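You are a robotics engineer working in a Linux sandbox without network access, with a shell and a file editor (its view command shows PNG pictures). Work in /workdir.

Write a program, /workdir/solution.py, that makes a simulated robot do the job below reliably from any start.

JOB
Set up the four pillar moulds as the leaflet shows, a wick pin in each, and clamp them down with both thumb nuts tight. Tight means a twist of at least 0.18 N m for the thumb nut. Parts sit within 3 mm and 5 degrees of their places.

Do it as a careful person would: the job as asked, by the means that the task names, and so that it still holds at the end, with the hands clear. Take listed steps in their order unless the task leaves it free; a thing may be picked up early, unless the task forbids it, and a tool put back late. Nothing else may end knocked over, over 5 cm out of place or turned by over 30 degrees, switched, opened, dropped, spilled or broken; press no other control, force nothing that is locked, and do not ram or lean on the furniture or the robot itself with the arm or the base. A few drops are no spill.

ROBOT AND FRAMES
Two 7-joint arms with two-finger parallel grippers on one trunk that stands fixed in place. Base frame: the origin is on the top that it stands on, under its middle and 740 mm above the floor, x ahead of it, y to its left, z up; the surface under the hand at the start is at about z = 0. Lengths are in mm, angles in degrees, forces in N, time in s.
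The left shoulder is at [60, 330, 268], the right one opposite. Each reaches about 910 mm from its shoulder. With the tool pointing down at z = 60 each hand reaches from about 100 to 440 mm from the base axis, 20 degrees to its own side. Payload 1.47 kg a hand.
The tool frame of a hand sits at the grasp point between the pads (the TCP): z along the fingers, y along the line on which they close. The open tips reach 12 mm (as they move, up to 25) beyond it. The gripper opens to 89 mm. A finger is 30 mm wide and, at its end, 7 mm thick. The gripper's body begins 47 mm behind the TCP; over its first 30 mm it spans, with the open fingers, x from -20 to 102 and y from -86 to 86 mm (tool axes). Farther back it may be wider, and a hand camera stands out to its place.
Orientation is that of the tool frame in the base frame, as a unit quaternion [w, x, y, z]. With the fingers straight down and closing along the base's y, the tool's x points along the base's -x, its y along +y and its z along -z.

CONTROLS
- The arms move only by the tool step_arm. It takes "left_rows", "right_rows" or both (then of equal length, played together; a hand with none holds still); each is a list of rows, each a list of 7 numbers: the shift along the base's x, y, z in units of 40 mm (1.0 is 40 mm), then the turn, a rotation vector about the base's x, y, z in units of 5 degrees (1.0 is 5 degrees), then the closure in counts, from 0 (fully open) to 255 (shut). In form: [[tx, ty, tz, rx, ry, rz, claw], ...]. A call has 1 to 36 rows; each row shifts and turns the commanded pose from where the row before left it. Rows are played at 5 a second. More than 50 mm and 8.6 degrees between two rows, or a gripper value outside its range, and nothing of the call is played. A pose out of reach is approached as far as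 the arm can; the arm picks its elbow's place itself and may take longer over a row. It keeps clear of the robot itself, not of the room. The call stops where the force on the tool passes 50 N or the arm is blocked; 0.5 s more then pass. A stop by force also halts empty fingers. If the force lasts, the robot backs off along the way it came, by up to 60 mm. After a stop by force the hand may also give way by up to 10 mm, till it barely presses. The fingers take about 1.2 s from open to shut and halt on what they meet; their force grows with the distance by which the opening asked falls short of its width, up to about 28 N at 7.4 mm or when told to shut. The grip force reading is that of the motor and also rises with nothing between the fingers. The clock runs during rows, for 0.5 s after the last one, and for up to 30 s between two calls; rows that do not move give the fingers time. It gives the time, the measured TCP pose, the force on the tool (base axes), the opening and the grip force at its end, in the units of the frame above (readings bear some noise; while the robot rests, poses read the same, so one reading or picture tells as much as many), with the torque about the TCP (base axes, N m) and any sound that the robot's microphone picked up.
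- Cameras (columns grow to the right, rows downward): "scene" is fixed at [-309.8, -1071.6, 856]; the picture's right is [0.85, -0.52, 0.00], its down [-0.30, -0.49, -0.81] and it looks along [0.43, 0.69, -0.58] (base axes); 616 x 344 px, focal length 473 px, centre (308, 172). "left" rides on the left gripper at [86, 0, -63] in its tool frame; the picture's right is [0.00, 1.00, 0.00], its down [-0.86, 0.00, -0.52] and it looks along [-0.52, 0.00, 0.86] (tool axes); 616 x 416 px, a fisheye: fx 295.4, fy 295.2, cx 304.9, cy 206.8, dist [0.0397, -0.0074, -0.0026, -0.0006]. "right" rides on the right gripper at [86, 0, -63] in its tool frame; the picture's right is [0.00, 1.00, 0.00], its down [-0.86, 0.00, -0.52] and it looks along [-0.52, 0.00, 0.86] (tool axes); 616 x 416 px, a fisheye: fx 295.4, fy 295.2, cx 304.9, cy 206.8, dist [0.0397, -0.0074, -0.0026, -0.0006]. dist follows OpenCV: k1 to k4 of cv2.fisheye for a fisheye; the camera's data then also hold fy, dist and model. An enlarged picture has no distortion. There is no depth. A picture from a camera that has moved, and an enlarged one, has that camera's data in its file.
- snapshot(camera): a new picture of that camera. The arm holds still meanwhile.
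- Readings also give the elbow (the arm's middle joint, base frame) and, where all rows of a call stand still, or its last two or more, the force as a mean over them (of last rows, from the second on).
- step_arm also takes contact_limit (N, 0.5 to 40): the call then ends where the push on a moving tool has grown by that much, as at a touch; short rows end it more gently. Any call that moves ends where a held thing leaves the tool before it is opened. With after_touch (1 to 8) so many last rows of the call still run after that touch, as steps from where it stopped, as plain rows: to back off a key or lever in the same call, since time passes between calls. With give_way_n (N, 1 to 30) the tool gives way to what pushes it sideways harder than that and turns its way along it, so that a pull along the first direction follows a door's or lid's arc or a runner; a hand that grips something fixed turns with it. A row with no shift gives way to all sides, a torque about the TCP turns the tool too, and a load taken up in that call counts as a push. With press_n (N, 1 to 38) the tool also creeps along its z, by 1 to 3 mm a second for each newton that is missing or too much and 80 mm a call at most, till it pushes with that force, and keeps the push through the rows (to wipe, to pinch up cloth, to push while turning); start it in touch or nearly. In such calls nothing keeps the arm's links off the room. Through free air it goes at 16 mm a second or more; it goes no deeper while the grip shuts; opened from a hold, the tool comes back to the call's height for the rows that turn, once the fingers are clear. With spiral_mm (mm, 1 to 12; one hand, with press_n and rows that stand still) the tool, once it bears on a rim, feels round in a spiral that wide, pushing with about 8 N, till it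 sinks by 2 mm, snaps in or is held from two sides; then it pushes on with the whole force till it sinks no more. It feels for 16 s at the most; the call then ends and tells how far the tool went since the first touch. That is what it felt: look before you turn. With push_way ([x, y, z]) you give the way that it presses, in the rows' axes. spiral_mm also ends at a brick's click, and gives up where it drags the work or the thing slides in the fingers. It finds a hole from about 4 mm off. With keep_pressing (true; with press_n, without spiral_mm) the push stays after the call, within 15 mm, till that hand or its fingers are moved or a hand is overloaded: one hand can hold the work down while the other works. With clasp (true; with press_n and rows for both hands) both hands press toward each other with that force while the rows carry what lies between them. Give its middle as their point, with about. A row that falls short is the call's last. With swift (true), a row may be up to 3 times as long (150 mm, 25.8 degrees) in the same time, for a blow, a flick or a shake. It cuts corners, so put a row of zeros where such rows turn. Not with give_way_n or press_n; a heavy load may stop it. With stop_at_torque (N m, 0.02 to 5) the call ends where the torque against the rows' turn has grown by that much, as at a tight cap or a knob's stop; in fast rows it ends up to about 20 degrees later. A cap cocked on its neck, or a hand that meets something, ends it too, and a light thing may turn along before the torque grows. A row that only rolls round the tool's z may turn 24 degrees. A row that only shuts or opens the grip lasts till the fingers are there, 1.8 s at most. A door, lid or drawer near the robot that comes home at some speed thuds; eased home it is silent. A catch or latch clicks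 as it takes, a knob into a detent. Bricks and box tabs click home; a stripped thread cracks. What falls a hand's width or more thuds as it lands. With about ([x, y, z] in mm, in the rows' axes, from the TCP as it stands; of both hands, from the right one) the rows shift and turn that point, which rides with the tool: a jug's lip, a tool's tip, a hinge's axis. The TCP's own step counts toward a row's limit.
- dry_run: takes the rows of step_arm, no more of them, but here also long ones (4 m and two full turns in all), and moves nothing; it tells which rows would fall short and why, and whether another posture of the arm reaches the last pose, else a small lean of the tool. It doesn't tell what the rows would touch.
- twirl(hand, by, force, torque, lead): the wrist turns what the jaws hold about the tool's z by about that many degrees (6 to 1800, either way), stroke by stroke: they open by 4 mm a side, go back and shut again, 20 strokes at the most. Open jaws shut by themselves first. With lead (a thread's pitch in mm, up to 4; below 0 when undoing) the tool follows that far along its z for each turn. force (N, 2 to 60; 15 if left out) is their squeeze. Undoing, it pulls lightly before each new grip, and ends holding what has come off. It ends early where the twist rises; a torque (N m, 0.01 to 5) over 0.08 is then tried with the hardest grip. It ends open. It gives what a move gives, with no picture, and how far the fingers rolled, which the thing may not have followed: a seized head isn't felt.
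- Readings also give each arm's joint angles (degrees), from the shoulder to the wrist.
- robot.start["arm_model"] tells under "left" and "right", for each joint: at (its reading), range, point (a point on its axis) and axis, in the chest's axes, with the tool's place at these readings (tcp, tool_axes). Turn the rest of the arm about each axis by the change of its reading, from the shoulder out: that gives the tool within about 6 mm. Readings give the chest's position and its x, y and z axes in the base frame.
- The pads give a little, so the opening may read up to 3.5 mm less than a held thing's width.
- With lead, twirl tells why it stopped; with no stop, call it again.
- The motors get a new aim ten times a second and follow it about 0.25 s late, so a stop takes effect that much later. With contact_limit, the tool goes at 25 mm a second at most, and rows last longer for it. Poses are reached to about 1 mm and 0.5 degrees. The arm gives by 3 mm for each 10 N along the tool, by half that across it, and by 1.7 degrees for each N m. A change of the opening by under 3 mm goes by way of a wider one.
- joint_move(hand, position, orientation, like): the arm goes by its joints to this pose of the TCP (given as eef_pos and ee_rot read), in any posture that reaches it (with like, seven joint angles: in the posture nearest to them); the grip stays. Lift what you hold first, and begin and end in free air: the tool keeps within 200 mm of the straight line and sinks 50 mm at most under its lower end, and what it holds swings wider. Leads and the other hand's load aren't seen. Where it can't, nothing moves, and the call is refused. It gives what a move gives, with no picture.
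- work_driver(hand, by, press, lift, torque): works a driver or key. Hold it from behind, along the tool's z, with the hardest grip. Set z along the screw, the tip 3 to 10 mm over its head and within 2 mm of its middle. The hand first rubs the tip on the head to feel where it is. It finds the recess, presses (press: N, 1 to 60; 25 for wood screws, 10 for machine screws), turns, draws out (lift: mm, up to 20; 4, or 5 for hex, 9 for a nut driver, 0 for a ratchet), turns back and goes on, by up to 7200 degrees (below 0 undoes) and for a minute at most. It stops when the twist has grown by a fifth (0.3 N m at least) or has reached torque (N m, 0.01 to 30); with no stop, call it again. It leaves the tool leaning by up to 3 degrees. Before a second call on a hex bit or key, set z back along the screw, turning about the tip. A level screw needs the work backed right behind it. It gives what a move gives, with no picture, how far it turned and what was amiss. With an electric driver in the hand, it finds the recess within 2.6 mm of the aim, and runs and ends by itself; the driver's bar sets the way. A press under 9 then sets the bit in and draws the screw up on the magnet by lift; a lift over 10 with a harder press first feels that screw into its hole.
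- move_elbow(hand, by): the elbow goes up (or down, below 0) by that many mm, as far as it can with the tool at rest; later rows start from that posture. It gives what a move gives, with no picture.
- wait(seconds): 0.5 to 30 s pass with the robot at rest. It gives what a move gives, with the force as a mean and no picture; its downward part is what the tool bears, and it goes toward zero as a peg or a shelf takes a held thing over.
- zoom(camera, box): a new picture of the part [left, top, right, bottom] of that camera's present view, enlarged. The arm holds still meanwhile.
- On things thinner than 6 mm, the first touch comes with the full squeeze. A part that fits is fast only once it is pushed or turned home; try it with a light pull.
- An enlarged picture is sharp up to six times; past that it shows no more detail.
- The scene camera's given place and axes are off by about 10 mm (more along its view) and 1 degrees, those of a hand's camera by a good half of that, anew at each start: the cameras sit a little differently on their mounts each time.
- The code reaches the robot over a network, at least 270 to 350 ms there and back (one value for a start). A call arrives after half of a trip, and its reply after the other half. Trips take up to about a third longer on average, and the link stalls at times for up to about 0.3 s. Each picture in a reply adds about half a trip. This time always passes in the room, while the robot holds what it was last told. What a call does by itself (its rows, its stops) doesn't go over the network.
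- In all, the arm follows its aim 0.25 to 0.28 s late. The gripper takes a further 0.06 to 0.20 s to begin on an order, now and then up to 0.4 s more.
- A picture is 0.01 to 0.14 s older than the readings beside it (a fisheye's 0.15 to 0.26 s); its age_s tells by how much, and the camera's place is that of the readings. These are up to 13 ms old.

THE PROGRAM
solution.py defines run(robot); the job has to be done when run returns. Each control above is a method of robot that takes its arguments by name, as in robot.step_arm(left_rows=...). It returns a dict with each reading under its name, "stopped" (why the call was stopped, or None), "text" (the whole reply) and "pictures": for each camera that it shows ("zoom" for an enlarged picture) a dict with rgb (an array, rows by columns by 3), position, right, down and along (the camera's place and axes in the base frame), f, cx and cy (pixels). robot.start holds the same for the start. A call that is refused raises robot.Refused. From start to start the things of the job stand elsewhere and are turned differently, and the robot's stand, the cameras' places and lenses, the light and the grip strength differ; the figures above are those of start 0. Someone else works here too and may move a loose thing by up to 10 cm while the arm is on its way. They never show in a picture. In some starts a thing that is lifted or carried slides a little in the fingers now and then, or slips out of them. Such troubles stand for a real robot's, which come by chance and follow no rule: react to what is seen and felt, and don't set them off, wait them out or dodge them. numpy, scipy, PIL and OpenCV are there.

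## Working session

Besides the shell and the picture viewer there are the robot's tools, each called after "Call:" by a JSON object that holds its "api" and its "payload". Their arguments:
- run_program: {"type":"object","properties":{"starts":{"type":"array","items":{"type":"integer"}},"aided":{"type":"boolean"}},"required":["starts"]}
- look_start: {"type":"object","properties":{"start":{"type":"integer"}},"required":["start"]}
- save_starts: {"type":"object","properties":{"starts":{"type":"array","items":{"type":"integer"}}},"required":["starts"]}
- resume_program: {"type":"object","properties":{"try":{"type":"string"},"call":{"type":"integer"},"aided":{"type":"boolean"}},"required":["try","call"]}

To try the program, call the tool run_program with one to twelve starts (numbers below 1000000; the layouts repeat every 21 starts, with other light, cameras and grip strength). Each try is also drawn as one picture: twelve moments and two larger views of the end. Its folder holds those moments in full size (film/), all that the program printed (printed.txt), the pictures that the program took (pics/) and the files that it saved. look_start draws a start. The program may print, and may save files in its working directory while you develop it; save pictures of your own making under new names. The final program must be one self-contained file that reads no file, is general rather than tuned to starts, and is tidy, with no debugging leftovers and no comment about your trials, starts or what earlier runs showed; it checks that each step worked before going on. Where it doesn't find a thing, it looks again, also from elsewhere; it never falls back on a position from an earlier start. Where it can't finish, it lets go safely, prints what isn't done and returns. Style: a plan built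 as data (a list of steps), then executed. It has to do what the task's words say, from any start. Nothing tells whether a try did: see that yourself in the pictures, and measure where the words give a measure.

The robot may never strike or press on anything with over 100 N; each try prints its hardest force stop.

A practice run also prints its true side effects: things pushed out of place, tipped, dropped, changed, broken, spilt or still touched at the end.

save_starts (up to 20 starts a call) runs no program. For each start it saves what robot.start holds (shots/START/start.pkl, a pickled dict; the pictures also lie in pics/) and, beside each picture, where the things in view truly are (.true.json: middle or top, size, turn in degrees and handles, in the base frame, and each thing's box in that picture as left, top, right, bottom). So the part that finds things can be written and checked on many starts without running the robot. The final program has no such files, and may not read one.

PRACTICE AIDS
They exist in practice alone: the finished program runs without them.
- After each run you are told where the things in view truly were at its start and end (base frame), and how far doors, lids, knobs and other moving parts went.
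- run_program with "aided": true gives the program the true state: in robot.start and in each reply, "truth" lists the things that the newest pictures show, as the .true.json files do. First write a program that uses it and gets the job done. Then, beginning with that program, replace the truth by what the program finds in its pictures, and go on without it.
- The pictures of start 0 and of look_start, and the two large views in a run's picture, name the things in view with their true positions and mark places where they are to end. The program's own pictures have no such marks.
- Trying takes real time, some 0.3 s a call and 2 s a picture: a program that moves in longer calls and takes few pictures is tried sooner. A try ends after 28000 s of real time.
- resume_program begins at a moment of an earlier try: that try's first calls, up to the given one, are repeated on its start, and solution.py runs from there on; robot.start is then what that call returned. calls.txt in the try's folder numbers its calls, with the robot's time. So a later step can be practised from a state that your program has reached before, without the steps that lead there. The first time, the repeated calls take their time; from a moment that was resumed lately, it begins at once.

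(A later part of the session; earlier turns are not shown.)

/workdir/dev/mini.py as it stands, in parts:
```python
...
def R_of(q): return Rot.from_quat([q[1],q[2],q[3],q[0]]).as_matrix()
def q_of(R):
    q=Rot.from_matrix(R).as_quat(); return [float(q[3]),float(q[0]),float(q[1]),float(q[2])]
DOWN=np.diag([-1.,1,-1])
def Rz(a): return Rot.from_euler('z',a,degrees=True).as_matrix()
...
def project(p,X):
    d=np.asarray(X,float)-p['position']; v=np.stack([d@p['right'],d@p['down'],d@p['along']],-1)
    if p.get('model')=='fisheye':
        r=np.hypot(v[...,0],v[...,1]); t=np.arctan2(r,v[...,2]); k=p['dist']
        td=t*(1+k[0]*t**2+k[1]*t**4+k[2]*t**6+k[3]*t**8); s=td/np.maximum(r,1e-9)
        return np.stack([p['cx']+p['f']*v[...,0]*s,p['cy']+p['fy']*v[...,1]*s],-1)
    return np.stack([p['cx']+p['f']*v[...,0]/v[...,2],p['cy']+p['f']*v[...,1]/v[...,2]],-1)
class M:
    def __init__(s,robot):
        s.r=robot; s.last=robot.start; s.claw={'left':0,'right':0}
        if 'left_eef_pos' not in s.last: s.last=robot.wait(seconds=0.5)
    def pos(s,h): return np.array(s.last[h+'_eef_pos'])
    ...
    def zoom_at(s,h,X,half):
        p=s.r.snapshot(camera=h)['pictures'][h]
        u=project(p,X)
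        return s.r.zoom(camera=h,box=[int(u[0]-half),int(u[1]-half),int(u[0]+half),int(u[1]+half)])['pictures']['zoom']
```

View /tmp/t.png

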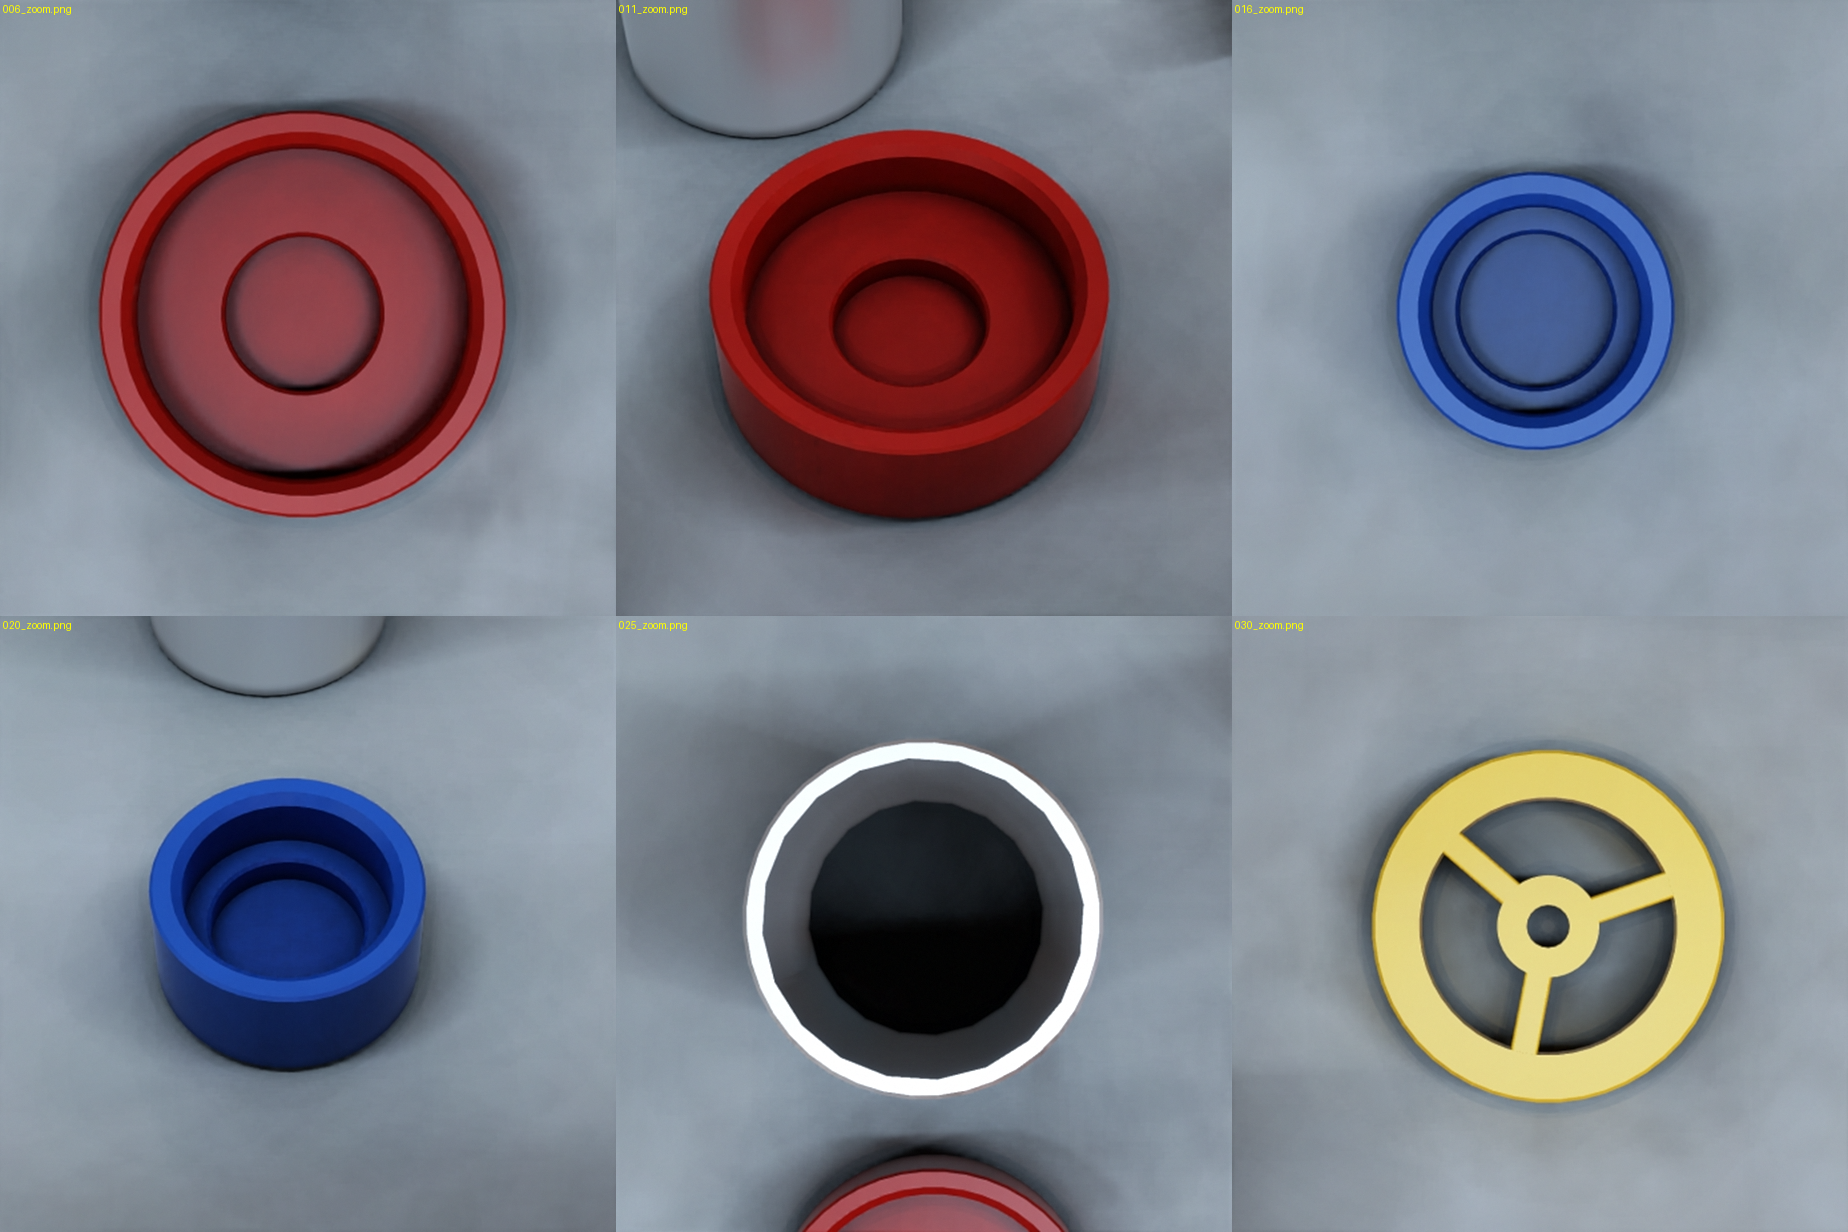

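View /tmp/t2.png

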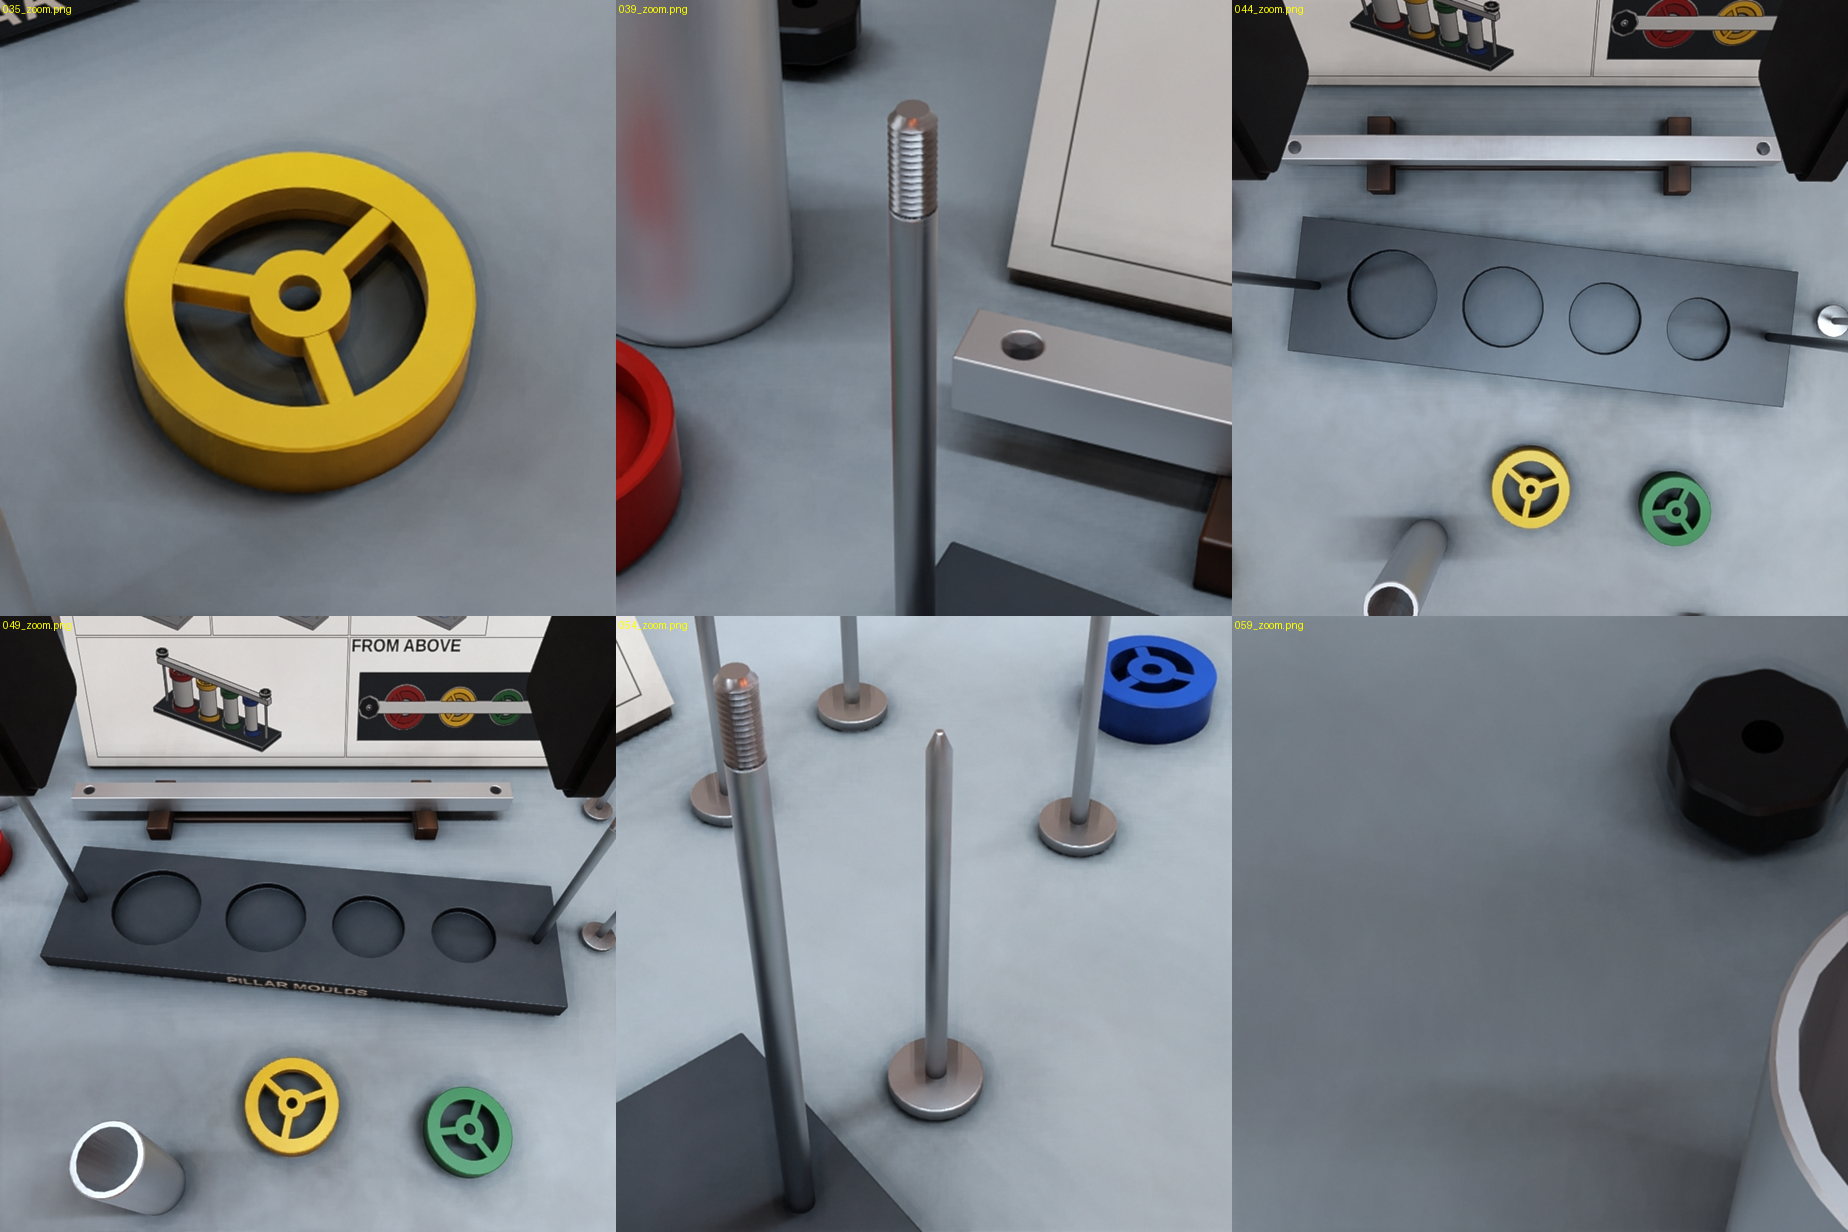

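```bash
cd /workdir; cat > /tmp/lay2.py <<'E'
import json,glob,pickle,cv2
import numpy as np
def things(s):
    T={}
    for c in ['scene','left','right']:
        d=json.load(open(f'shots/{s}/pics/000_{c}.true.json'))
        for t in d['things']: T[(t['name'],tuple(t['centre']))]=t
    return T
for a,b in((0,21),(1,22)):
    print(set(things(a))^set(things(b)))
    for s in (a,b):
        st=pickle.load(open(f'shots/{s}/start.pkl','rb')); print(st['left_eef_pos'],st['right_eef_pos'],st['pictures']['scene']['position'],st['pictures']['left']['f'],st['pictures']['left']['cx'],st['pictures']['left']['dist'],st['pictures']['right']['f'])
img=np.full((800,1500,3),255,np.uint8)
P=lambda x,y:(int(750-y),int(720-x))
for s in range(21):
    st=pickle.load(open(f'shots/{s}/start.pkl','rb'))
    print(s,st['left_joint angles'],st['right_joint angles'],st['pictures']['left']['f'],st['pictures']['right']['f'],st['pictures']['left']['rgb'].shape, st['arm_model']['left']['point'][0],st['chest position'])
    for (n,c),t in things(s).items():
        col={'foot':(0,0,255),' cap':(0,160,0),'tube':(128,128,128),' pin':(255,0,0),'late':(0,0,0)}[n[-4:]]
        if 'plate' in n:
            cv2.polylines(img,[np.int32(cv2.boxPoints((P(c[0],c[1]),(90,330),-t['yaw'])))],True,col)
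        else: cv2.circle(img,P(c[0],c[1]),int(t['size'][0]/2),col,1)
for y in (330,-330,0): cv2.circle(img,P(60 if y else 0,y),63 if y else 40,(255,0,255),2)
for x in range(0,701,100): cv2.putText(img,str(x),P(x,740),0,.5,(0,0,0))
for y in range(-700,701,100): cv2.putText(img,str(y),P(-60,y),0,.5,(0,0,0))
cv2.imwrite('/tmp/t.png',img)
E
python3 /tmp/lay2.py
```

```text
{('green centring cap', (489.0, -492.0, 7.0)), ('blue centring cap', (345.0, -555.0, 7.0)), ('green centring cap', (489.0, -491.0, 7.0)), ('wick pin', (387.0, -319.0, 50.0)), ('wide mould tube', (616.0, 164.0, 45.0)), ('wick pin', (387.0, -320.0, 50.0)), ('yellow mould foot', (81.0, 74.0, 10.0)), ('clamp bar', (437.0, -159.0, 21.0)), ('blue mould foot', (87.0, 190.0, 10.0)), ('wide mould tube', (617.0, 164.0, 45.0))}
[460.4, -48.3, 219.6] [338.8, -438.8, 345.8] [ -309.8 -1071.6   856. ] 295.4 304.9 [ 0.0397 -0.0074 -0.0026 -0.0006] 295.4
[458.0, -68.1, 219.7] [405.5, -437.5, 327.5] [-473.  -885.9  928.4] 295.4 304.9 [ 0.0397 -0.0074 -0.0026 -0.0006] 295.4
set()
[378.0, 102.1, 336.7] [418.2, -198.3, 292.0] [139.2 827.6 645.6] 295.4 304.9 [ 0.0397 -0.0074 -0.0026 -0.0006] 295.4
[370.4, 127.0, 325.8] [399.9, -232.7, 290.5] [ -29.8 -348.   843.2] 295.4 304.9 [ 0.0397 -0.0074 -0.0026 -0.0006] 295.4
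0 [32.0, 16.2, 13.0, 98.2, -3.9, 66.0, -133.9] [-50.4, -37.7, 19.8, 128.3, 11.9, 87.8, 145.0] 295.4 295.4 (416, 616, 3) [60.0, 330.0, 0.0] [-0.1, -0.1, 267.8]
1 [43.6, -17.1, -6.7, 116.4, -2.0, 80.6, -142.5] [80.2, -31.1, -48.2, 124.3, -23.2, 78.6, -138.7] 295.4 295.4 (416, 616, 3) [60.0, 330.0, 0.0] [-0.0, -0.1, 268.1]
2 [29.1, 2.4, 5.8, 109.9, -0.3, 67.8, -145.0] [-72.7, -14.7, 56.4, 121.1, 13.2, 67.6, 157.8] 295.4 295.4 (416, 616, 3) [60.0, 330.0, 0.0] [0.1, 0.1, 267.9]
3 [22.8, 7.5, 16.8, 100.0, -2.3, 72.9, -139.8] [-72.9, -18.1, 51.3, 125.5, 15.3, 66.8, 150.8] 295.4 295.4 (416, 616, 3) [60.0, 330.0, 0.0] [0.1, 0.0, 268.2]
4 [29.6, 11.8, 12.8, 98.7, -2.7, 69.9, -136.9] [-59.3, -21.6, 24.1, 130.4, 9.2, 69.7, 140.0] 295.4 295.4 (416, 616, 3) [60.0, 330.0, 0.0] [-0.2, -0.3, 268.0]
5 [39.1, -15.6, -14.5, 123.7, -4.1, 71.5, -153.6] [60.6, -30.0, -23.9, 126.8, -11.8, 81.1, -138.5] 295.4 295.4 (416, 616, 3) [60.0, 330.0, 0.0] [-0.0, 0.0, 268.1]
6 [27.5, -3.8, 3.2, 114.4, 0.2, 69.5, -149.4] [76.0, -39.8, -42.7, 122.4, -25.7, 89.1, -138.9] 295.4 295.4 (416, 616, 3) [60.0, 330.0, 0.0] [-0.2, -0.1, 268.0]
7 [40.0, -11.4, -0.8, 112.6, -0.2, 78.9, -140.7] [73.0, -46.5, -39.5, 123.6, -27.7, 94.8, -139.0] 295.4 295.4 (416, 616, 3) [60.0, 330.0, 0.0] [0.1, 0.1, 268.1]
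8 [26.1, 7.2, 13.4, 97.5, -1.8, 75.4, -140.1] [71.0, -48.8, -39.3, 127.1, -28.5, 93.9, -139.4] 295.4 295.4 (416, 616, 3) [60.0, 330.0, 0.0] [0.0, -0.0, 268.0]
9 [18.7, -1.7, 8.0, 110.7, 0.3, 71.0, -153.3] [76.6, -38.8, -42.8, 121.0, -25.2, 89.6, -139.0] 295.4 295.4 (416, 616, 3) [60.0, 330.0, 0.0] [0.3, -0.1, 268.1]
10 [40.9, 17.7, 5.4, 89.7, -1.7, 72.7, -133.5] [-66.3, -20.5, 39.2, 126.0, 13.6, 70.7, 146.4] 295.4 295.4 (416, 616, 3) [60.0, 330.0, 0.0] [0.3, 0.1, 268.0]
11 [48.4, 7.3, 2.6, 89.4, -0.3, 83.4, -129.0] [-59.5, -30.6, 31.3, 132.0, 15.9, 75.3, 144.0] 295.4 295.4 (416, 616, 3) [60.0, 330.0, 0.0] [-0.2, 0.2, 268.1]
12 [39.5, -12.0, -13.5, 124.1, -3.0, 67.6, -152.6] [83.5, -40.4, -59.9, 128.0, -35.0, 77.7, -140.7] 295.4 295.4 (416, 616, 3) [60.0, 330.0, 0.0] [-0.0, 0.1, 267.9]
13 [39.7, -10.8, -13.1, 123.3, -2.6, 67.2, -152.1] [77.8, -37.7, -47.0, 128.5, -27.0, 80.4, -137.7] 295.4 295.4 (416, 616, 3) [60.0, 330.0, 0.0] [0.0, 0.0, 268.1]
14 [38.6, -17.5, -15.2, 126.3, -4.8, 70.7, -154.3] [80.2, -18.7, -63.4, 122.2, -18.1, 67.5, -154.9] 295.4 295.4 (416, 616, 3) [60.0, 330.0, 0.0] [0.1, 0.1, 268.0]
15 [46.2, -11.9, -6.9, 120.6, -1.5, 71.2, -140.0] [-79.4, -15.8, 20.8, 124.9, 5.9, 70.1, 118.7] 295.4 295.4 (416, 616, 3) [60.0, 330.0, 0.0] [-0.1, -0.1, 268.0]
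16 [50.7, -19.3, -13.7, 123.2, -4.7, 75.7, -141.1] [78.5, -36.4, -47.1, 127.1, -26.2, 80.6, -137.8] 295.4 295.4 (416, 616, 3) [60.0, 330.0, 0.0] [0.0, -0.1, 268.2]
17 [40.0, -10.3, -12.8, 121.4, -2.4, 68.6, -151.7] [74.9, -40.8, -46.6, 132.9, -28.9, 79.2, -137.9] 295.4 295.4 (416, 616, 3) [60.0, 330.0, 0.0] [0.1, -0.0, 267.9]
18 [61.2, -24.4, -23.2, 123.8, -9.5, 79.0, -138.3] [74.6, -41.6, -43.5, 127.7, -27.4, 85.6, -138.6] 295.4 295.4 (416, 616, 3) [60.0, 330.0, 0.0] [0.2, 0.0, 267.9]
19 [36.3, 4.0, 12.8, 103.3, -0.9, 72.9, -130.6] [-57.7, -23.8, 22.0, 125.5, 8.9, 76.8, 140.4] 295.4 295.4 (416, 616, 3) [60.0, 330.0, 0.0] [-0.0, -0.1, 268.0]
20 [35.2, 18.0, 10.9, 95.7, -3.7, 66.7, -132.9] [-67.3, -14.2, 41.9, 117.5, 9.9, 73.3, 150.8] 295.4 295.4 (416, 616, 3) [60.0, 330.0, 0.0] [-0.1, 0.0, 267.9]
```

View /tmp/t.png

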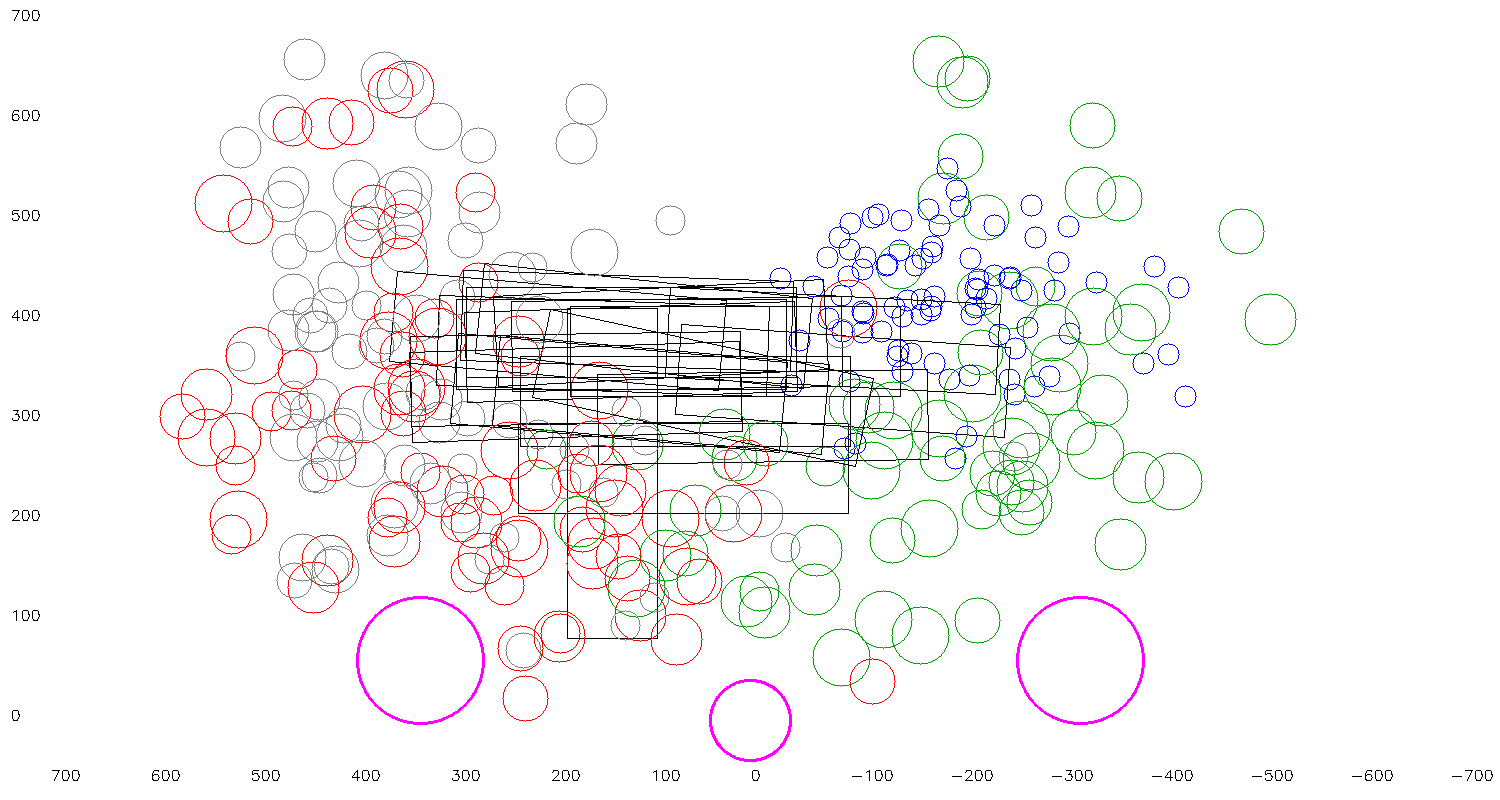

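```bash
cd /workdir; cat > dev/kin0.py <<'E'
class Chain:
    def __init__(s,model,chest):
        s.at=np.array(model['at']); s.range=np.array(model['range']); s.point=np.array(model['point'])+chest
        s.axis=np.array(model['axis']); s.axis/=np.linalg.norm(s.axis,axis=1)[:,None]
        s.tcp=np.array(model['tcp'])+chest; s.R=np.array(model['tool_axes']).T
    def fk(s,q):
        R=np.eye(3); t=np.zeros(3); P=[];A=[]
        for i in range(7):
            P.append(R@s.point[i]+t); A.append(R@s.axis[i])
            r=Rot.from_rotvec(s.axis[i]*np.radians(q[i]-s.at[i])).as_matrix()
            t=t+R@(s.point[i]-r@s.point[i]); R=R@r
        return R@s.tcp+t,R@s.R,np.array(P),np.array(A)
    def ik(s,p,R,q,free=(0,1,3,5,6)):
        q=np.array(q,float); free=list(free)
        for it in range(100):
            t,Rt,P,A=s.fk(q)
            e=np.r_[p-t,200*Rot.from_matrix(R@Rt.T).as_rotvec()]
            if np.linalg.norm(e)<0.3: break
            J=np.vstack([np.cross(A,t-P).T,200*A.T])[:,free]
            d=np.degrees(np.linalg.solve(J.T@J+100*np.eye(len(free)),J.T@e))
            q[free]+=d*min(1,20/np.abs(d).max())
        q=(q+180)%360-180
        return q,np.linalg.norm(e)
E
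cat dev/mini.py dev/kin0.py > /tmp/k.py; cat >> /tmp/k.py <<'E'
import pickle
np.set_printoptions(precision=1,suppress=True,linewidth=150)
st=pickle.load(open('shots/0/start.pkl','rb'))
for h in ('left','right'):
    c=Chain(st['arm_model'][h],np.array(st['chest position']))
    t,R,P,A=c.fk(np.zeros(7)); print(h,t,'\n',R,'\n',np.c_[P,A])
    y=c.point[0][1]
    for r in (100,120,150,200,300,500,650,700):
      for z in (25,250):
        q,e=c.ik(np.array([60+r,y,z]),DOWN,[0,0,0,110,0,70,180]); print(r,z,q,round(e,1),c.fk(q)[2][[3,4]].ravel())
E
python3 /tmp/k.py
```

```text
left [ -41.2  329.9 1150.1] 
 [[-1. -0. -0.]
 [ 0. -1. -0.]
 [-0. -0.  1.]] 
 [[  59.9  329.9  267.8    0.     0.    -1. ]
 [  59.9  329.9  267.8    0.     1.     0. ]
 [  59.9  329.9  560.8    0.    -0.    -1. ]
 [ 112.4  329.9  560.8    0.     1.     0. ]
 [  34.8  329.9  903.3    0.     0.    -1. ]
 [  34.8  329.9  903.3    0.     1.     0. ]
 [ -41.2  329.9 1000.3    0.     0.    -1. ]]
100 25 [   0.   -97.8    0.  -159.4    0.    81.  -180. ] 18.5 [-237.5  330.   280.   113.7  329.9  279.9]
100 250 [   0.   -86.5    0.   162.4    0.   104.1 -180. ] 0.1 [-229.3  330.   338.3   84.1  329.9  496.8]
120 25 [   0.  -106.6    0.  -157.1    0.    85.  -180. ] 5.7 [-235.9  330.   234.2  113.1  329.9  273.8]
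120 250 [   0.   -81.1    0.   161.8    0.    99.3 -180. ] 0.0 [-221.5  330.   365.   104.   329.9  496.8]
150 25 [   0.   -54.4    0.  -166.3    0.    40.7 -180. ] 0.2 [-147.7  330.   481.1  134.2  329.9  271.7]
150 250 [   0.   -72.9    0.   160.4    0.    92.5 -180. ] 0.1 [-204.8  330.   404.1  134.   329.9  496.8]
200 25 [   0.   -27.1    0.  -177.     0.    24.1 -180. ] 0.2 [-26.9 329.9 552.5 183.9 329.9 271.7]
200 250 [   0.   -59.4    0.   156.5    0.    82.9 -180. ] 0.0 [-165.5  330.   462.3  184.   329.9  496.8]
300 25 [   0.    -4.5    0.   163.6    0.    20.9 -180. ] 0.0 [ 89.3 329.9 564.  284.  329.9 271.8]
300 250 [   0.   -34.9    0.   144.4    0.    70.5 -180. ] 0.0 [-64.7 329.9 538.1 284.  329.9 496.8]
500 25 [   0.    24.4    0.   121.7    0.    33.9 -180. ] 0.0 [228.7 329.9 513.  484.  329.9 271.8]
500 250 [   0.     5.     0.   107.3    0.    67.7 -180. ] 0.0 [137.7 329.9 555.1 484.  329.9 496.8]
650 25 [  -0.    49.1    0.    78.7    0.    52.2 -180. ] 0.1 [315.6 329.9 420.2 633.9 329.9 271.8]
650 250 [  -0.    38.8    0.    58.6    0.    82.7 -180. ] 0.1 [284.3 329.9 463.4 633.9 329.9 496.7]
700 25 [  -0.    62.1    0.    54.9    0.    63.  -180. ] 0.1 [343.5 329.9 358.4 683.8 329.9 271.8]
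700 250 [  -0.    55.8    0.    30.     0.    93.4 -180. ] 15.5 [331.8 329.9 388.9 667.8 329.9 491.1]
right [ -41.2 -330.1 1150.1] 
 [[-1.  0.  0.]
 [-0. -1.  0.]
 [ 0.  0.  1.]] 
 [[  59.9 -330.1  267.8    0.     0.     1. ]
 [  59.9 -330.1  267.8   -0.     1.     0. ]
 [  59.9 -330.1  560.8   -0.     0.     1. ]
 [ 112.4 -330.   560.8   -0.     1.    -0. ]
 [  34.8 -330.1  903.3    0.     0.     1. ]
 [  34.8 -330.1  903.3   -0.     1.    -0. ]
 [ -41.2 -330.1 1000.3    0.     0.     1. ]]
100 25 [  -0.   -97.8    0.  -159.4    0.    81.   180. ] 18.6 [-237.5 -329.9  280.1  113.6 -330.1  279.9]
100 250 [ -0.  -86.5   0.  162.4   0.  104.1 180. ] 0.1 [-229.3 -330.   338.2   84.  -330.1  496.8]
120 25 [  -0.  -106.6    0.  -157.1    0.    85.   180. ] 5.7 [-235.9 -330.   234.1  113.  -330.1  273.8]
120 250 [ -0.  -81.1   0.  161.8   0.   99.3 180. ] 0.0 [-221.5 -330.   364.9  103.9 -330.1  496.8]
150 25 [  -0.   -54.4    0.  -166.2    0.    40.7  180. ] 0.2 [-147.8 -330.   481.   134.1 -330.1  271.7]
150 250 [ -0.  -72.9   0.  160.4   0.   92.6 180. ] 0.1 [-204.8 -330.   404.   133.9 -330.1  496.8]
200 25 [  -0.   -27.1    0.  -177.     0.    24.1  180. ] 0.2 [ -27.  -330.   552.5  183.8 -330.1  271.7]
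200 250 [ -0.  -59.4   0.  156.5   0.   82.9 180. ] 0.0 [-165.5 -330.   462.2  183.9 -330.1  496.8]
300 25 [ -0.   -4.5   0.  163.6   0.   20.9 180. ] 0.0 [  89.3 -330.   564.   283.9 -330.1  271.8]
300 250 [ -0.  -34.9   0.  144.4   0.   70.5 180. ] 0.0 [ -64.8 -330.   538.1  283.9 -330.1  496.8]
500 25 [  -0.    24.4    0.   121.7    0.    33.9 -180. ] 0.0 [ 228.7 -330.   513.   483.9 -330.1  271.8]
500 250 [  -0.     5.     0.   107.3    0.    67.7 -180. ] 0.0 [ 137.7 -330.   555.1  483.9 -330.1  496.8]
650 25 [  -0.    49.     0.    78.7    0.    52.2 -180. ] 0.1 [ 315.6 -330.   420.2  633.8 -330.1  271.8]
650 250 [  -0.    38.8    0.    58.6    0.    82.7 -180. ] 0.1 [ 284.2 -330.   463.5  633.8 -330.1  496.7]
700 25 [  -0.    62.1    0.    54.9    0.    62.9 -180. ] 0.1 [ 343.4 -330.   358.4  683.7 -330.1  271.8]
700 250 [  -0.    55.8    0.    30.     0.    93.4 -180. ] 15.5 [ 331.8 -330.   388.9  667.8 -330.1  491.1]
```

```bash
cd /workdir; cat > dev/kin1.py <<'E'
def ry(a):
    c,s=np.cos(a),np.sin(a); return np.array([[c,0,s],[0,1,0],[-s,0,c]])
def rz(a):
    c,s=np.cos(a),np.sin(a); return np.array([[c,-s,0],[s,c,0],[0,0,1]])
SH={'left':np.array([60,330,268.]),'right':np.array([60,-330,268.])}
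SG={'left':np.array([-1,1,-1,1,-1,1,-1.]),'right':np.array([1,1,1,1,1,1,1.])}
RANGE=np.array([[-175.0, 175.0], [-116.0, 118.0], [-175.0, 175.0], [-3.0, 181.0], [-175.0, 175.0], [-95.0, 178.0], [-175.0, 175.0]])
UP=np.array([52.5,0,293.]); FO=np.array([-77.5,0,342.5]); HA=np.array([-76,0,246.8]); R0=np.diag([-1.,-1,1])
def fk(h,q):
    q=np.radians(q)*SG[h]
    R3=rz(q[0])@ry(q[1])@rz(q[2]); E=SH[h]+R3@UP; R4=R3@ry(q[3]); W=E+R4@FO; R6=R4@rz(q[4])@ry(q[5])
    return W+R6@HA,R6@rz(q[6])@R0,E,W
def ik(h,p,R,q7):
    R6=R@R0.T@rz(-np.radians(q7)*SG[h][6]); W=p-R6@HA-SH[h]; d=np.linalg.norm(W); L1=np.linalg.norm(UP); L2=np.linalg.norm(FO)
    c=(d*d-L1*L1-L2*L2)/(2*L1*L2)
    if abs(c)>1: return []
    q4=np.arccos(c)+np.arctan2(UP[0],UP[2])-np.arctan2(FO[0],FO[2])
    u3=(UP+ry(q4)@FO)/d; a3=ry(q4)[:,2]; u=W/d; a6=R6[:,1]
    cb=a3@u3; e3=a3-cb*u3; sb=np.linalg.norm(e3); e3/=sb
    e1=a6-(a6@u)*u; n=np.linalg.norm(e1); e1/=n; e2=np.cross(u,e1)
    c=-cb*(a6@u)/(sb*n)
    if abs(c)>1: return []
    out=[]
    for s in(1,-1):
        e=c*e1+s*np.sqrt(1-c*c)*e2
        R3=np.c_[u,e,np.cross(u,e)]@np.c_[u3,e3,np.cross(u3,e3)].T
        M_=(R3@ry(q4)).T@R6; q5=np.arctan2(-M_[0,1],M_[1,1]); q6=np.arctan2(-M_[2,0],M_[2,2])
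        for t in(1,-1):
            q=np.degrees([np.arctan2(t*R3[1,2],t*R3[0,2]),t*np.arccos(R3[2,2]),np.arctan2(t*R3[2,1],-t*R3[2,0]),q4,q5,q6,0])*SG[h]; q[6]=q7
            if np.all(q>RANGE[:,0]+1) and np.all(q<RANGE[:,1]-1): out.append(q)
    return out
E
cat dev/mini.py dev/kin1.py > /tmp/k.py; cat >> /tmp/k.py <<'E'
import pickle
np.set_printoptions(precision=1,suppress=True,linewidth=150)
for s in (0,1,5):
  st=pickle.load(open(f'shots/{s}/start.pkl','rb'))
  for h in SH:
    p,R,E,W=fk(h,st[h+'_joint angles']); print(h,p-st[h+'_eef_pos'],np.degrees(Rot.from_matrix(R@R_of(st[h+'_ee_rot']).T).as_rotvec()),E-st[h+'_elbow'])
for q7 in range(-170,171,20):
    for q in ik('left',np.array([135,440,25.]),DOWN,q7):
        p,R,E,W=fk('left',q)
        if E[2]>400: print(q,p,E,W)
E
python3 /tmp/k.py
cat dev/mini.py dev/kin1.py > solution.py; cat >> solution.py <<'E'
import pickle,time
def run(robot):
    m=M(robot)
    def dry(h,pts):
        rows=[]; p=m.pos(h); R=m.R(h)
        for (q,Q) in pts:
            rows.append([*((np.array(q)-p)/40),*(Rot.from_matrix(Q@R.T).as_rotvec(degrees=True)/5),0]); p=np.array(q); R=Q
        r=robot.dry_run(**{h+'_rows':rows}); print('DRY',h,[q for q,_ in pts],{k:v for k,v in r.items() if k!='truth'})
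    dry('left',[([300,300,250],DOWN),([300,300,25],DOWN)])
    dry('left',[([300,440,250],DOWN),([135,440,250],Rz(-120)@DOWN),([135,440,25],Rz(-120)@DOWN)])
    dry('left',[([300,440,250],DOWN),([135,440,250],Rz(120)@DOWN),([135,440,25],Rz(120)@DOWN)])
    dry('left',[([300,440,250],DOWN),([135,440,250],Rz(-40)@DOWN),([135,440,25],Rz(-40)@DOWN)])
    dry('left',[([300,0,250],DOWN),([0,0,250],DOWN),([0,0,25],DOWN)])
    dry('left',[([300,0,250],DOWN),([80,0,250],DOWN),([80,0,25],DOWN)])
    dry('right',[([300,-100,250],DOWN),([22,225,250],Rz(90)@DOWN),([22,225,25],Rz(90)@DOWN)])
    dry('left',[([600,100,250],DOWN),([600,100,-50],DOWN)])
    dry('left',[([420,-190,290],DOWN)])
    for h,p,yaw in (('right',[400,-400,300],0),('left',[400,400,250],-90),('left',[400,400,250],170),('left',[600,100,130],0),('left',[400,100,250],0),('right',[0,0,250],0),('right',[80,0,150],180)):
        try:
            t=m.last['time']
            m.last=robot.joint_move(hand=h,position=p,orientation=q_of(Rz(yaw)@DOWN)) if p!=[600,100,130] else m.last
            print(h,p,yaw,m.last['time']-t,m.last['stopped'],m.last['text'])
        except robot.Refused as e: print('REFUSED',h,p,e)
E
```

```text
left [-0.3 -0.5  0.3] [-0.1 -0.   0. ] [4.  0.8 1. ]
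right [-0.3 -0.3 -0.1] [-0.   0.1  0. ] [ 2.4 -0.4  1.9]
left [-0.1 -0.2  0.3] [ 0. -0. -0.] [1.7 1.5 2. ]
right [-0.1 -0.2  0.1] [-0.1 -0.  -0. ] [-0.6  0.4 -0. ]
left [ 0.1 -0.2 -0.2] [ 0.  0. -0.] [ 0.   0.1 -0.9]
right [ 0.2 -0.1  0.6] [ 0.1 -0.1 -0.1] [1.2 1.1 0.6]
[  27.9   53.6 -106.2  178.2 -107.5  -54.1 -150. ] [135. 440.  25.] [284.4 268.4 453.6] [ 69.2 478.  271.8]
[-152.1  -53.6   73.8  178.2 -107.5  -54.1 -150. ] [135. 440.  25.] [284.4 268.4 453.6] [ 69.2 478.  271.8]
[  40.    29.  -118.5  174.  -127.   -32.3 -130. ] [135. 440.  25.] [181.8 288.  536.4] [ 86.1 498.2 271.8]
[-140.   -29.    61.5  174.  -127.   -32.3 -130. ] [135. 440.  25.] [181.8 288.  536.4] [ 86.1 498.2 271.8]
[  51.7   18.6 -125.4  170.5 -142.5  -25.2 -110. ] [135. 440.  25.] [133.6 305.8 555.4] [109.  511.4 271.8]
[-128.3  -18.6   54.6  170.5 -142.5  -25.2 -110. ] [135. 440.  25.] [133.6 305.8 555.4] [109.  511.4 271.8]
[  67.2   12.1 -134.7  168.1 -156.6  -22.1  -90. ] [135. 440.  25.] [104.3 321.  562.2] [135.  516.  271.8]
[-112.8  -12.1   45.3  168.1 -156.6  -22.1  -90. ] [135. 440.  25.] [104.3 321.  562.2] [135.  516.  271.8]
[  94.1    8.1 -154.8  166.8 -170.3  -20.8  -70. ] [135. 440.  25.] [ 82.7 334.3 564.8] [161.  511.4 271.8]
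[ -85.9   -8.1   25.2  166.8 -170.3  -20.8  -70. ] [135. 440.  25.] [ 82.7 334.3 564.8] [161.  511.4 271.8]
[171.9  10.1 141.3 167.4 162.6 -21.4 -30. ] [135. 440.  25.] [ 44.5 360.9 563.6] [200.8 478.  271.8]
[ -8.1 -10.1 -38.7 167.4 162.6 -21.4 -30. ] [135. 440.  25.] [ 44.5 360.9 563.6] [200.8 478.  271.8]
[-169.    15.5  128.7  169.4  148.6  -23.6  -10. ] [135. 440.  25.] [ 22.  379.1 559.1] [209.8 453.2 271.8]
[ 11.  -15.5 -51.3 169.4 148.6 -23.6 -10. ] [135. 440.  25.] [ 22.  379.1 559.1] [209.8 453.2 271.8]
[-156.3   23.8  121.6  172.4  133.9  -28.5   10. ] [135. 440.  25.] [ -7.3 408.4 547.2] [209.8 426.8 271.8]
[ 23.7 -23.8 -58.4 172.4 133.9 -28.5  10. ] [135. 440.  25.] [ -7.3 408.4 547.2] [209.8 426.8 271.8]
[-144.8   39.4  112.9  176.3  116.9  -41.    30. ] [135. 440.  25.] [-51.2 467.7 507.3] [200.8 402.  271.8]
[ 35.2 -39.4 -67.1 176.3 116.9 -41.   30. ] [135. 440.  25.] [-51.2 467.7 507.3] [200.8 402.  271.8]
```

Call:
{"api": "run_program", "payload": {"starts": [3]}}

```text
start 3: the program ran to its end; ended at 18 s after 15 calls; force stops 0; side effects: none; picture: runs/007_start3/film.png
truly, at the start (base frame, mm): mould base plate middle [376.0, 73.0, 70.0], turned -89.0 degrees; red mould foot middle [207.0, 17.0, 10.0], turned -176.0 degrees; wick pin middle [421.0, -171.0, 50.0], turned -61.0 degrees; widest mould tube middle [151.0, 415.0, 45.0], turned -29.0 degrees; red centring cap middle [327.0, -222.0, 7.0], turned -97.0 degrees; yellow mould foot middle [230.0, 130.0, 10.0], turned -98.0 degrees; wick pin middle [393.0, -277.0, 50.0], turned -73.0 degrees; wide mould tube middle [279.0, 433.0, 45.0], turned 142.0 degrees; yellow centring cap middle [391.0, -380.0, 7.0], turned -137.0 degrees; wick pin middle [500.0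, -151.0, 50.0], turned -59.0 degrees; slim mould tube middle [328.0, 327.0, 45.0], turned 17.0 degrees; green centring cap middle [595.0, -342.0, 7.0], turned -109.0 degrees; blue mould foot middle [402.0, 316.0, 10.0], turned 3.0 degrees; wick pin middle [458.0, -308.0, 50.0], turned -72.0 degrees; slimmest mould tube middle [415.0, 384.0, 45.0], turned -7.0 degrees; blue centring cap middle [254.0, -75.0, 7.0], turned -87.0 degrees
truly, at the end (base frame, mm): mould base plate middle [376.0, 73.0, 70.0], turned -89.0 degrees; red mould foot middle [207.0, 17.0, 10.0], turned -176.0 degrees; wick pin middle [421.0, -171.0, 50.0], turned -61.0 degrees; widest mould tube middle [151.0, 415.0, 45.0], turned -29.0 degrees; red centring cap middle [327.0, -222.0, 7.0], turned -97.0 degrees; yellow mould foot middle [230.0, 130.0, 10.0], turned -98.0 degrees; wick pin middle [393.0, -277.0, 50.0], turned -73.0 degrees; wide mould tube middle [279.0, 433.0, 45.0], turned 142.0 degrees; yellow centring cap middle [391.0, -380.0, 7.0], turned -137.0 degrees; green mould foot middle [54.0, 221.0, 10.0], turned 81.0 degrees; wick pin middle [500.0, -151.0, 50.0], turned -59.0 degrees; slim mould tube middle [328.0, 327.0, 45.0], turned 17.0 degrees; green centring cap middle [595.0, -342.0, 7.0], turned -109.0 degrees; blue mould foot middle [402.0, 316.0, 10.0], turned 3.0 degrees; wick pin middle [458.0, -308.0, 50.0], turned -72.0 degrees; slimmest mould tube middle [415.0, 384.0, 45.0], turned -7.0 degrees
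p_width: 88.8
right_finger_force: 0.1
right_joint angles: [-65.2, -36.5, 40.8, 128.6, 23.0, 81.5, 145.7]
right_elbow: [30.3, -185.7, 526.0]
chest position: [0.1, 0.0, 268.2]
chest axes: [[1.0, 0.0, 0.0], [0.0, 1.0, 0.0], [0.0, 0.0, 1.0]]
left [600, 100, 130] 0 0.0 None time: 11.0
left_eef_pos: [400.2, 399.6, 249.8]
left_ee_rot: [0.0, 0.996, -0.089, -0.001]
left_ft_force: [0.1, -0.5, -0.8]
left_torque: [0.01, 0.0, 0.01]
left_grip_width: 88.9
left_finger_force: 0.1
left_joint angles: [-23.2, -25.1, 10.2, 137.1, 4.6, 67.7, -25.9]
left_elbow: [-5.5, 291.7, 552.2]
right_eef_pos: [400.2, -399.8, 299.7]
right_ee_rot: [-0.001, -0.002, 1.0, -0.001]
right_ft_force: [0.1, -0.1, 0.8]
right_torque: [0.02, 0.0, 0.03]
right_grip_width: 88.8
right_finger_force: 0.1
right_joint angles: [-65.2, -36.5, 40.8, 128.6, 23.0, 81.5, 145.7]
right_elbow: [30.3, -185.7, 526.0]
chest position: [0.1, 0.0, 268.2]
chest axes: [[1.0, 0.0, 0.0], [0.0, 1.0, 0.0], [0.0, 0.0, 1.0]]
left [400, 100, 250] 0 3.3000000000000007 None time: 14.3
left_eef_pos: [399.8, 100.0, 249.9]
left_ee_rot: [-0.001, -0.001, 1.0, 0.001]
left_ft_force: [-0.1, -2.0, -1.3]
left_torque: [0.01, 0.01, 0.01]
left_grip_width: 88.9
left_finger_force: 0.0
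left_joint angles: [49.7, -12.4, -14.5, 126.0, -3.4, 66.1, -143.0]
left_elbow: [61.6, 348.4, 566.9]
right_eef_pos: [400.1, -399.9, 299.7]
right_ee_rot: [-0.001, -0.001, 1.0, -0.001]
right_ft_force: [-0.1, -0.1, -0.1]
right_torque: [-0.02, -0.02, -0.04]
right_grip_width: 88.8
right_finger_force: 0.0
right_joint angles: [-65.2, -36.6, 40.8, 128.6, 23.0, 81.5, 145.7]
right_elbow: [30.3, -185.7, 526.0]
chest position: [0.1, 0.0, 268.2]
chest axes: [[1.0, 0.0, 0.0], [0.0, 1.0, 0.0], [0.0, 0.0, 1.0]]
REFUSED right [0, 0, 250] it found no way there; nothing moved
right [80, 0, 150] 180 3.099999999999998 None time: 17.4
left_eef_pos: [399.8, 100.1, 250.1]
left_ee_rot: [0.0, 0.0, 1.0, 0.001]
left_ft_force: [0.2, -0.2, 0.1]
left_torque: [-0.02, 0.0, 0.01]
left_grip_width: 88.9
left_finger_force: 0.0
left_joint angles: [49.7, -12.4, -14.4, 126.0, -3.4, 66.2, -143.0]
left_elbow: [61.6, 348.4, 566.9]
right_eef_pos: [79.9, 0.0, 150.3]
right_ee_rot: [-0.001, 1.0, 0.002, -0.001]
right_ft_force: [-0.3, 0.9, 0.8]
right_torque: [-0.03, 0.03, -0.03]
right_grip_width: 88.8
right_finger_force: 0.1
right_joint angles: [26.0, -39.3, 57.9, 149.2, 38.2, 60.5, 55.5]
right_elbow: [-106.7, -361.7, 510.8]
chest position: [0.1, 0.0, 268.2]
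chest axes: [[1.0, 0.0, 0.0], [0.0, 1.0, 0.0], [0.0, 0.0, 1.0]]
```

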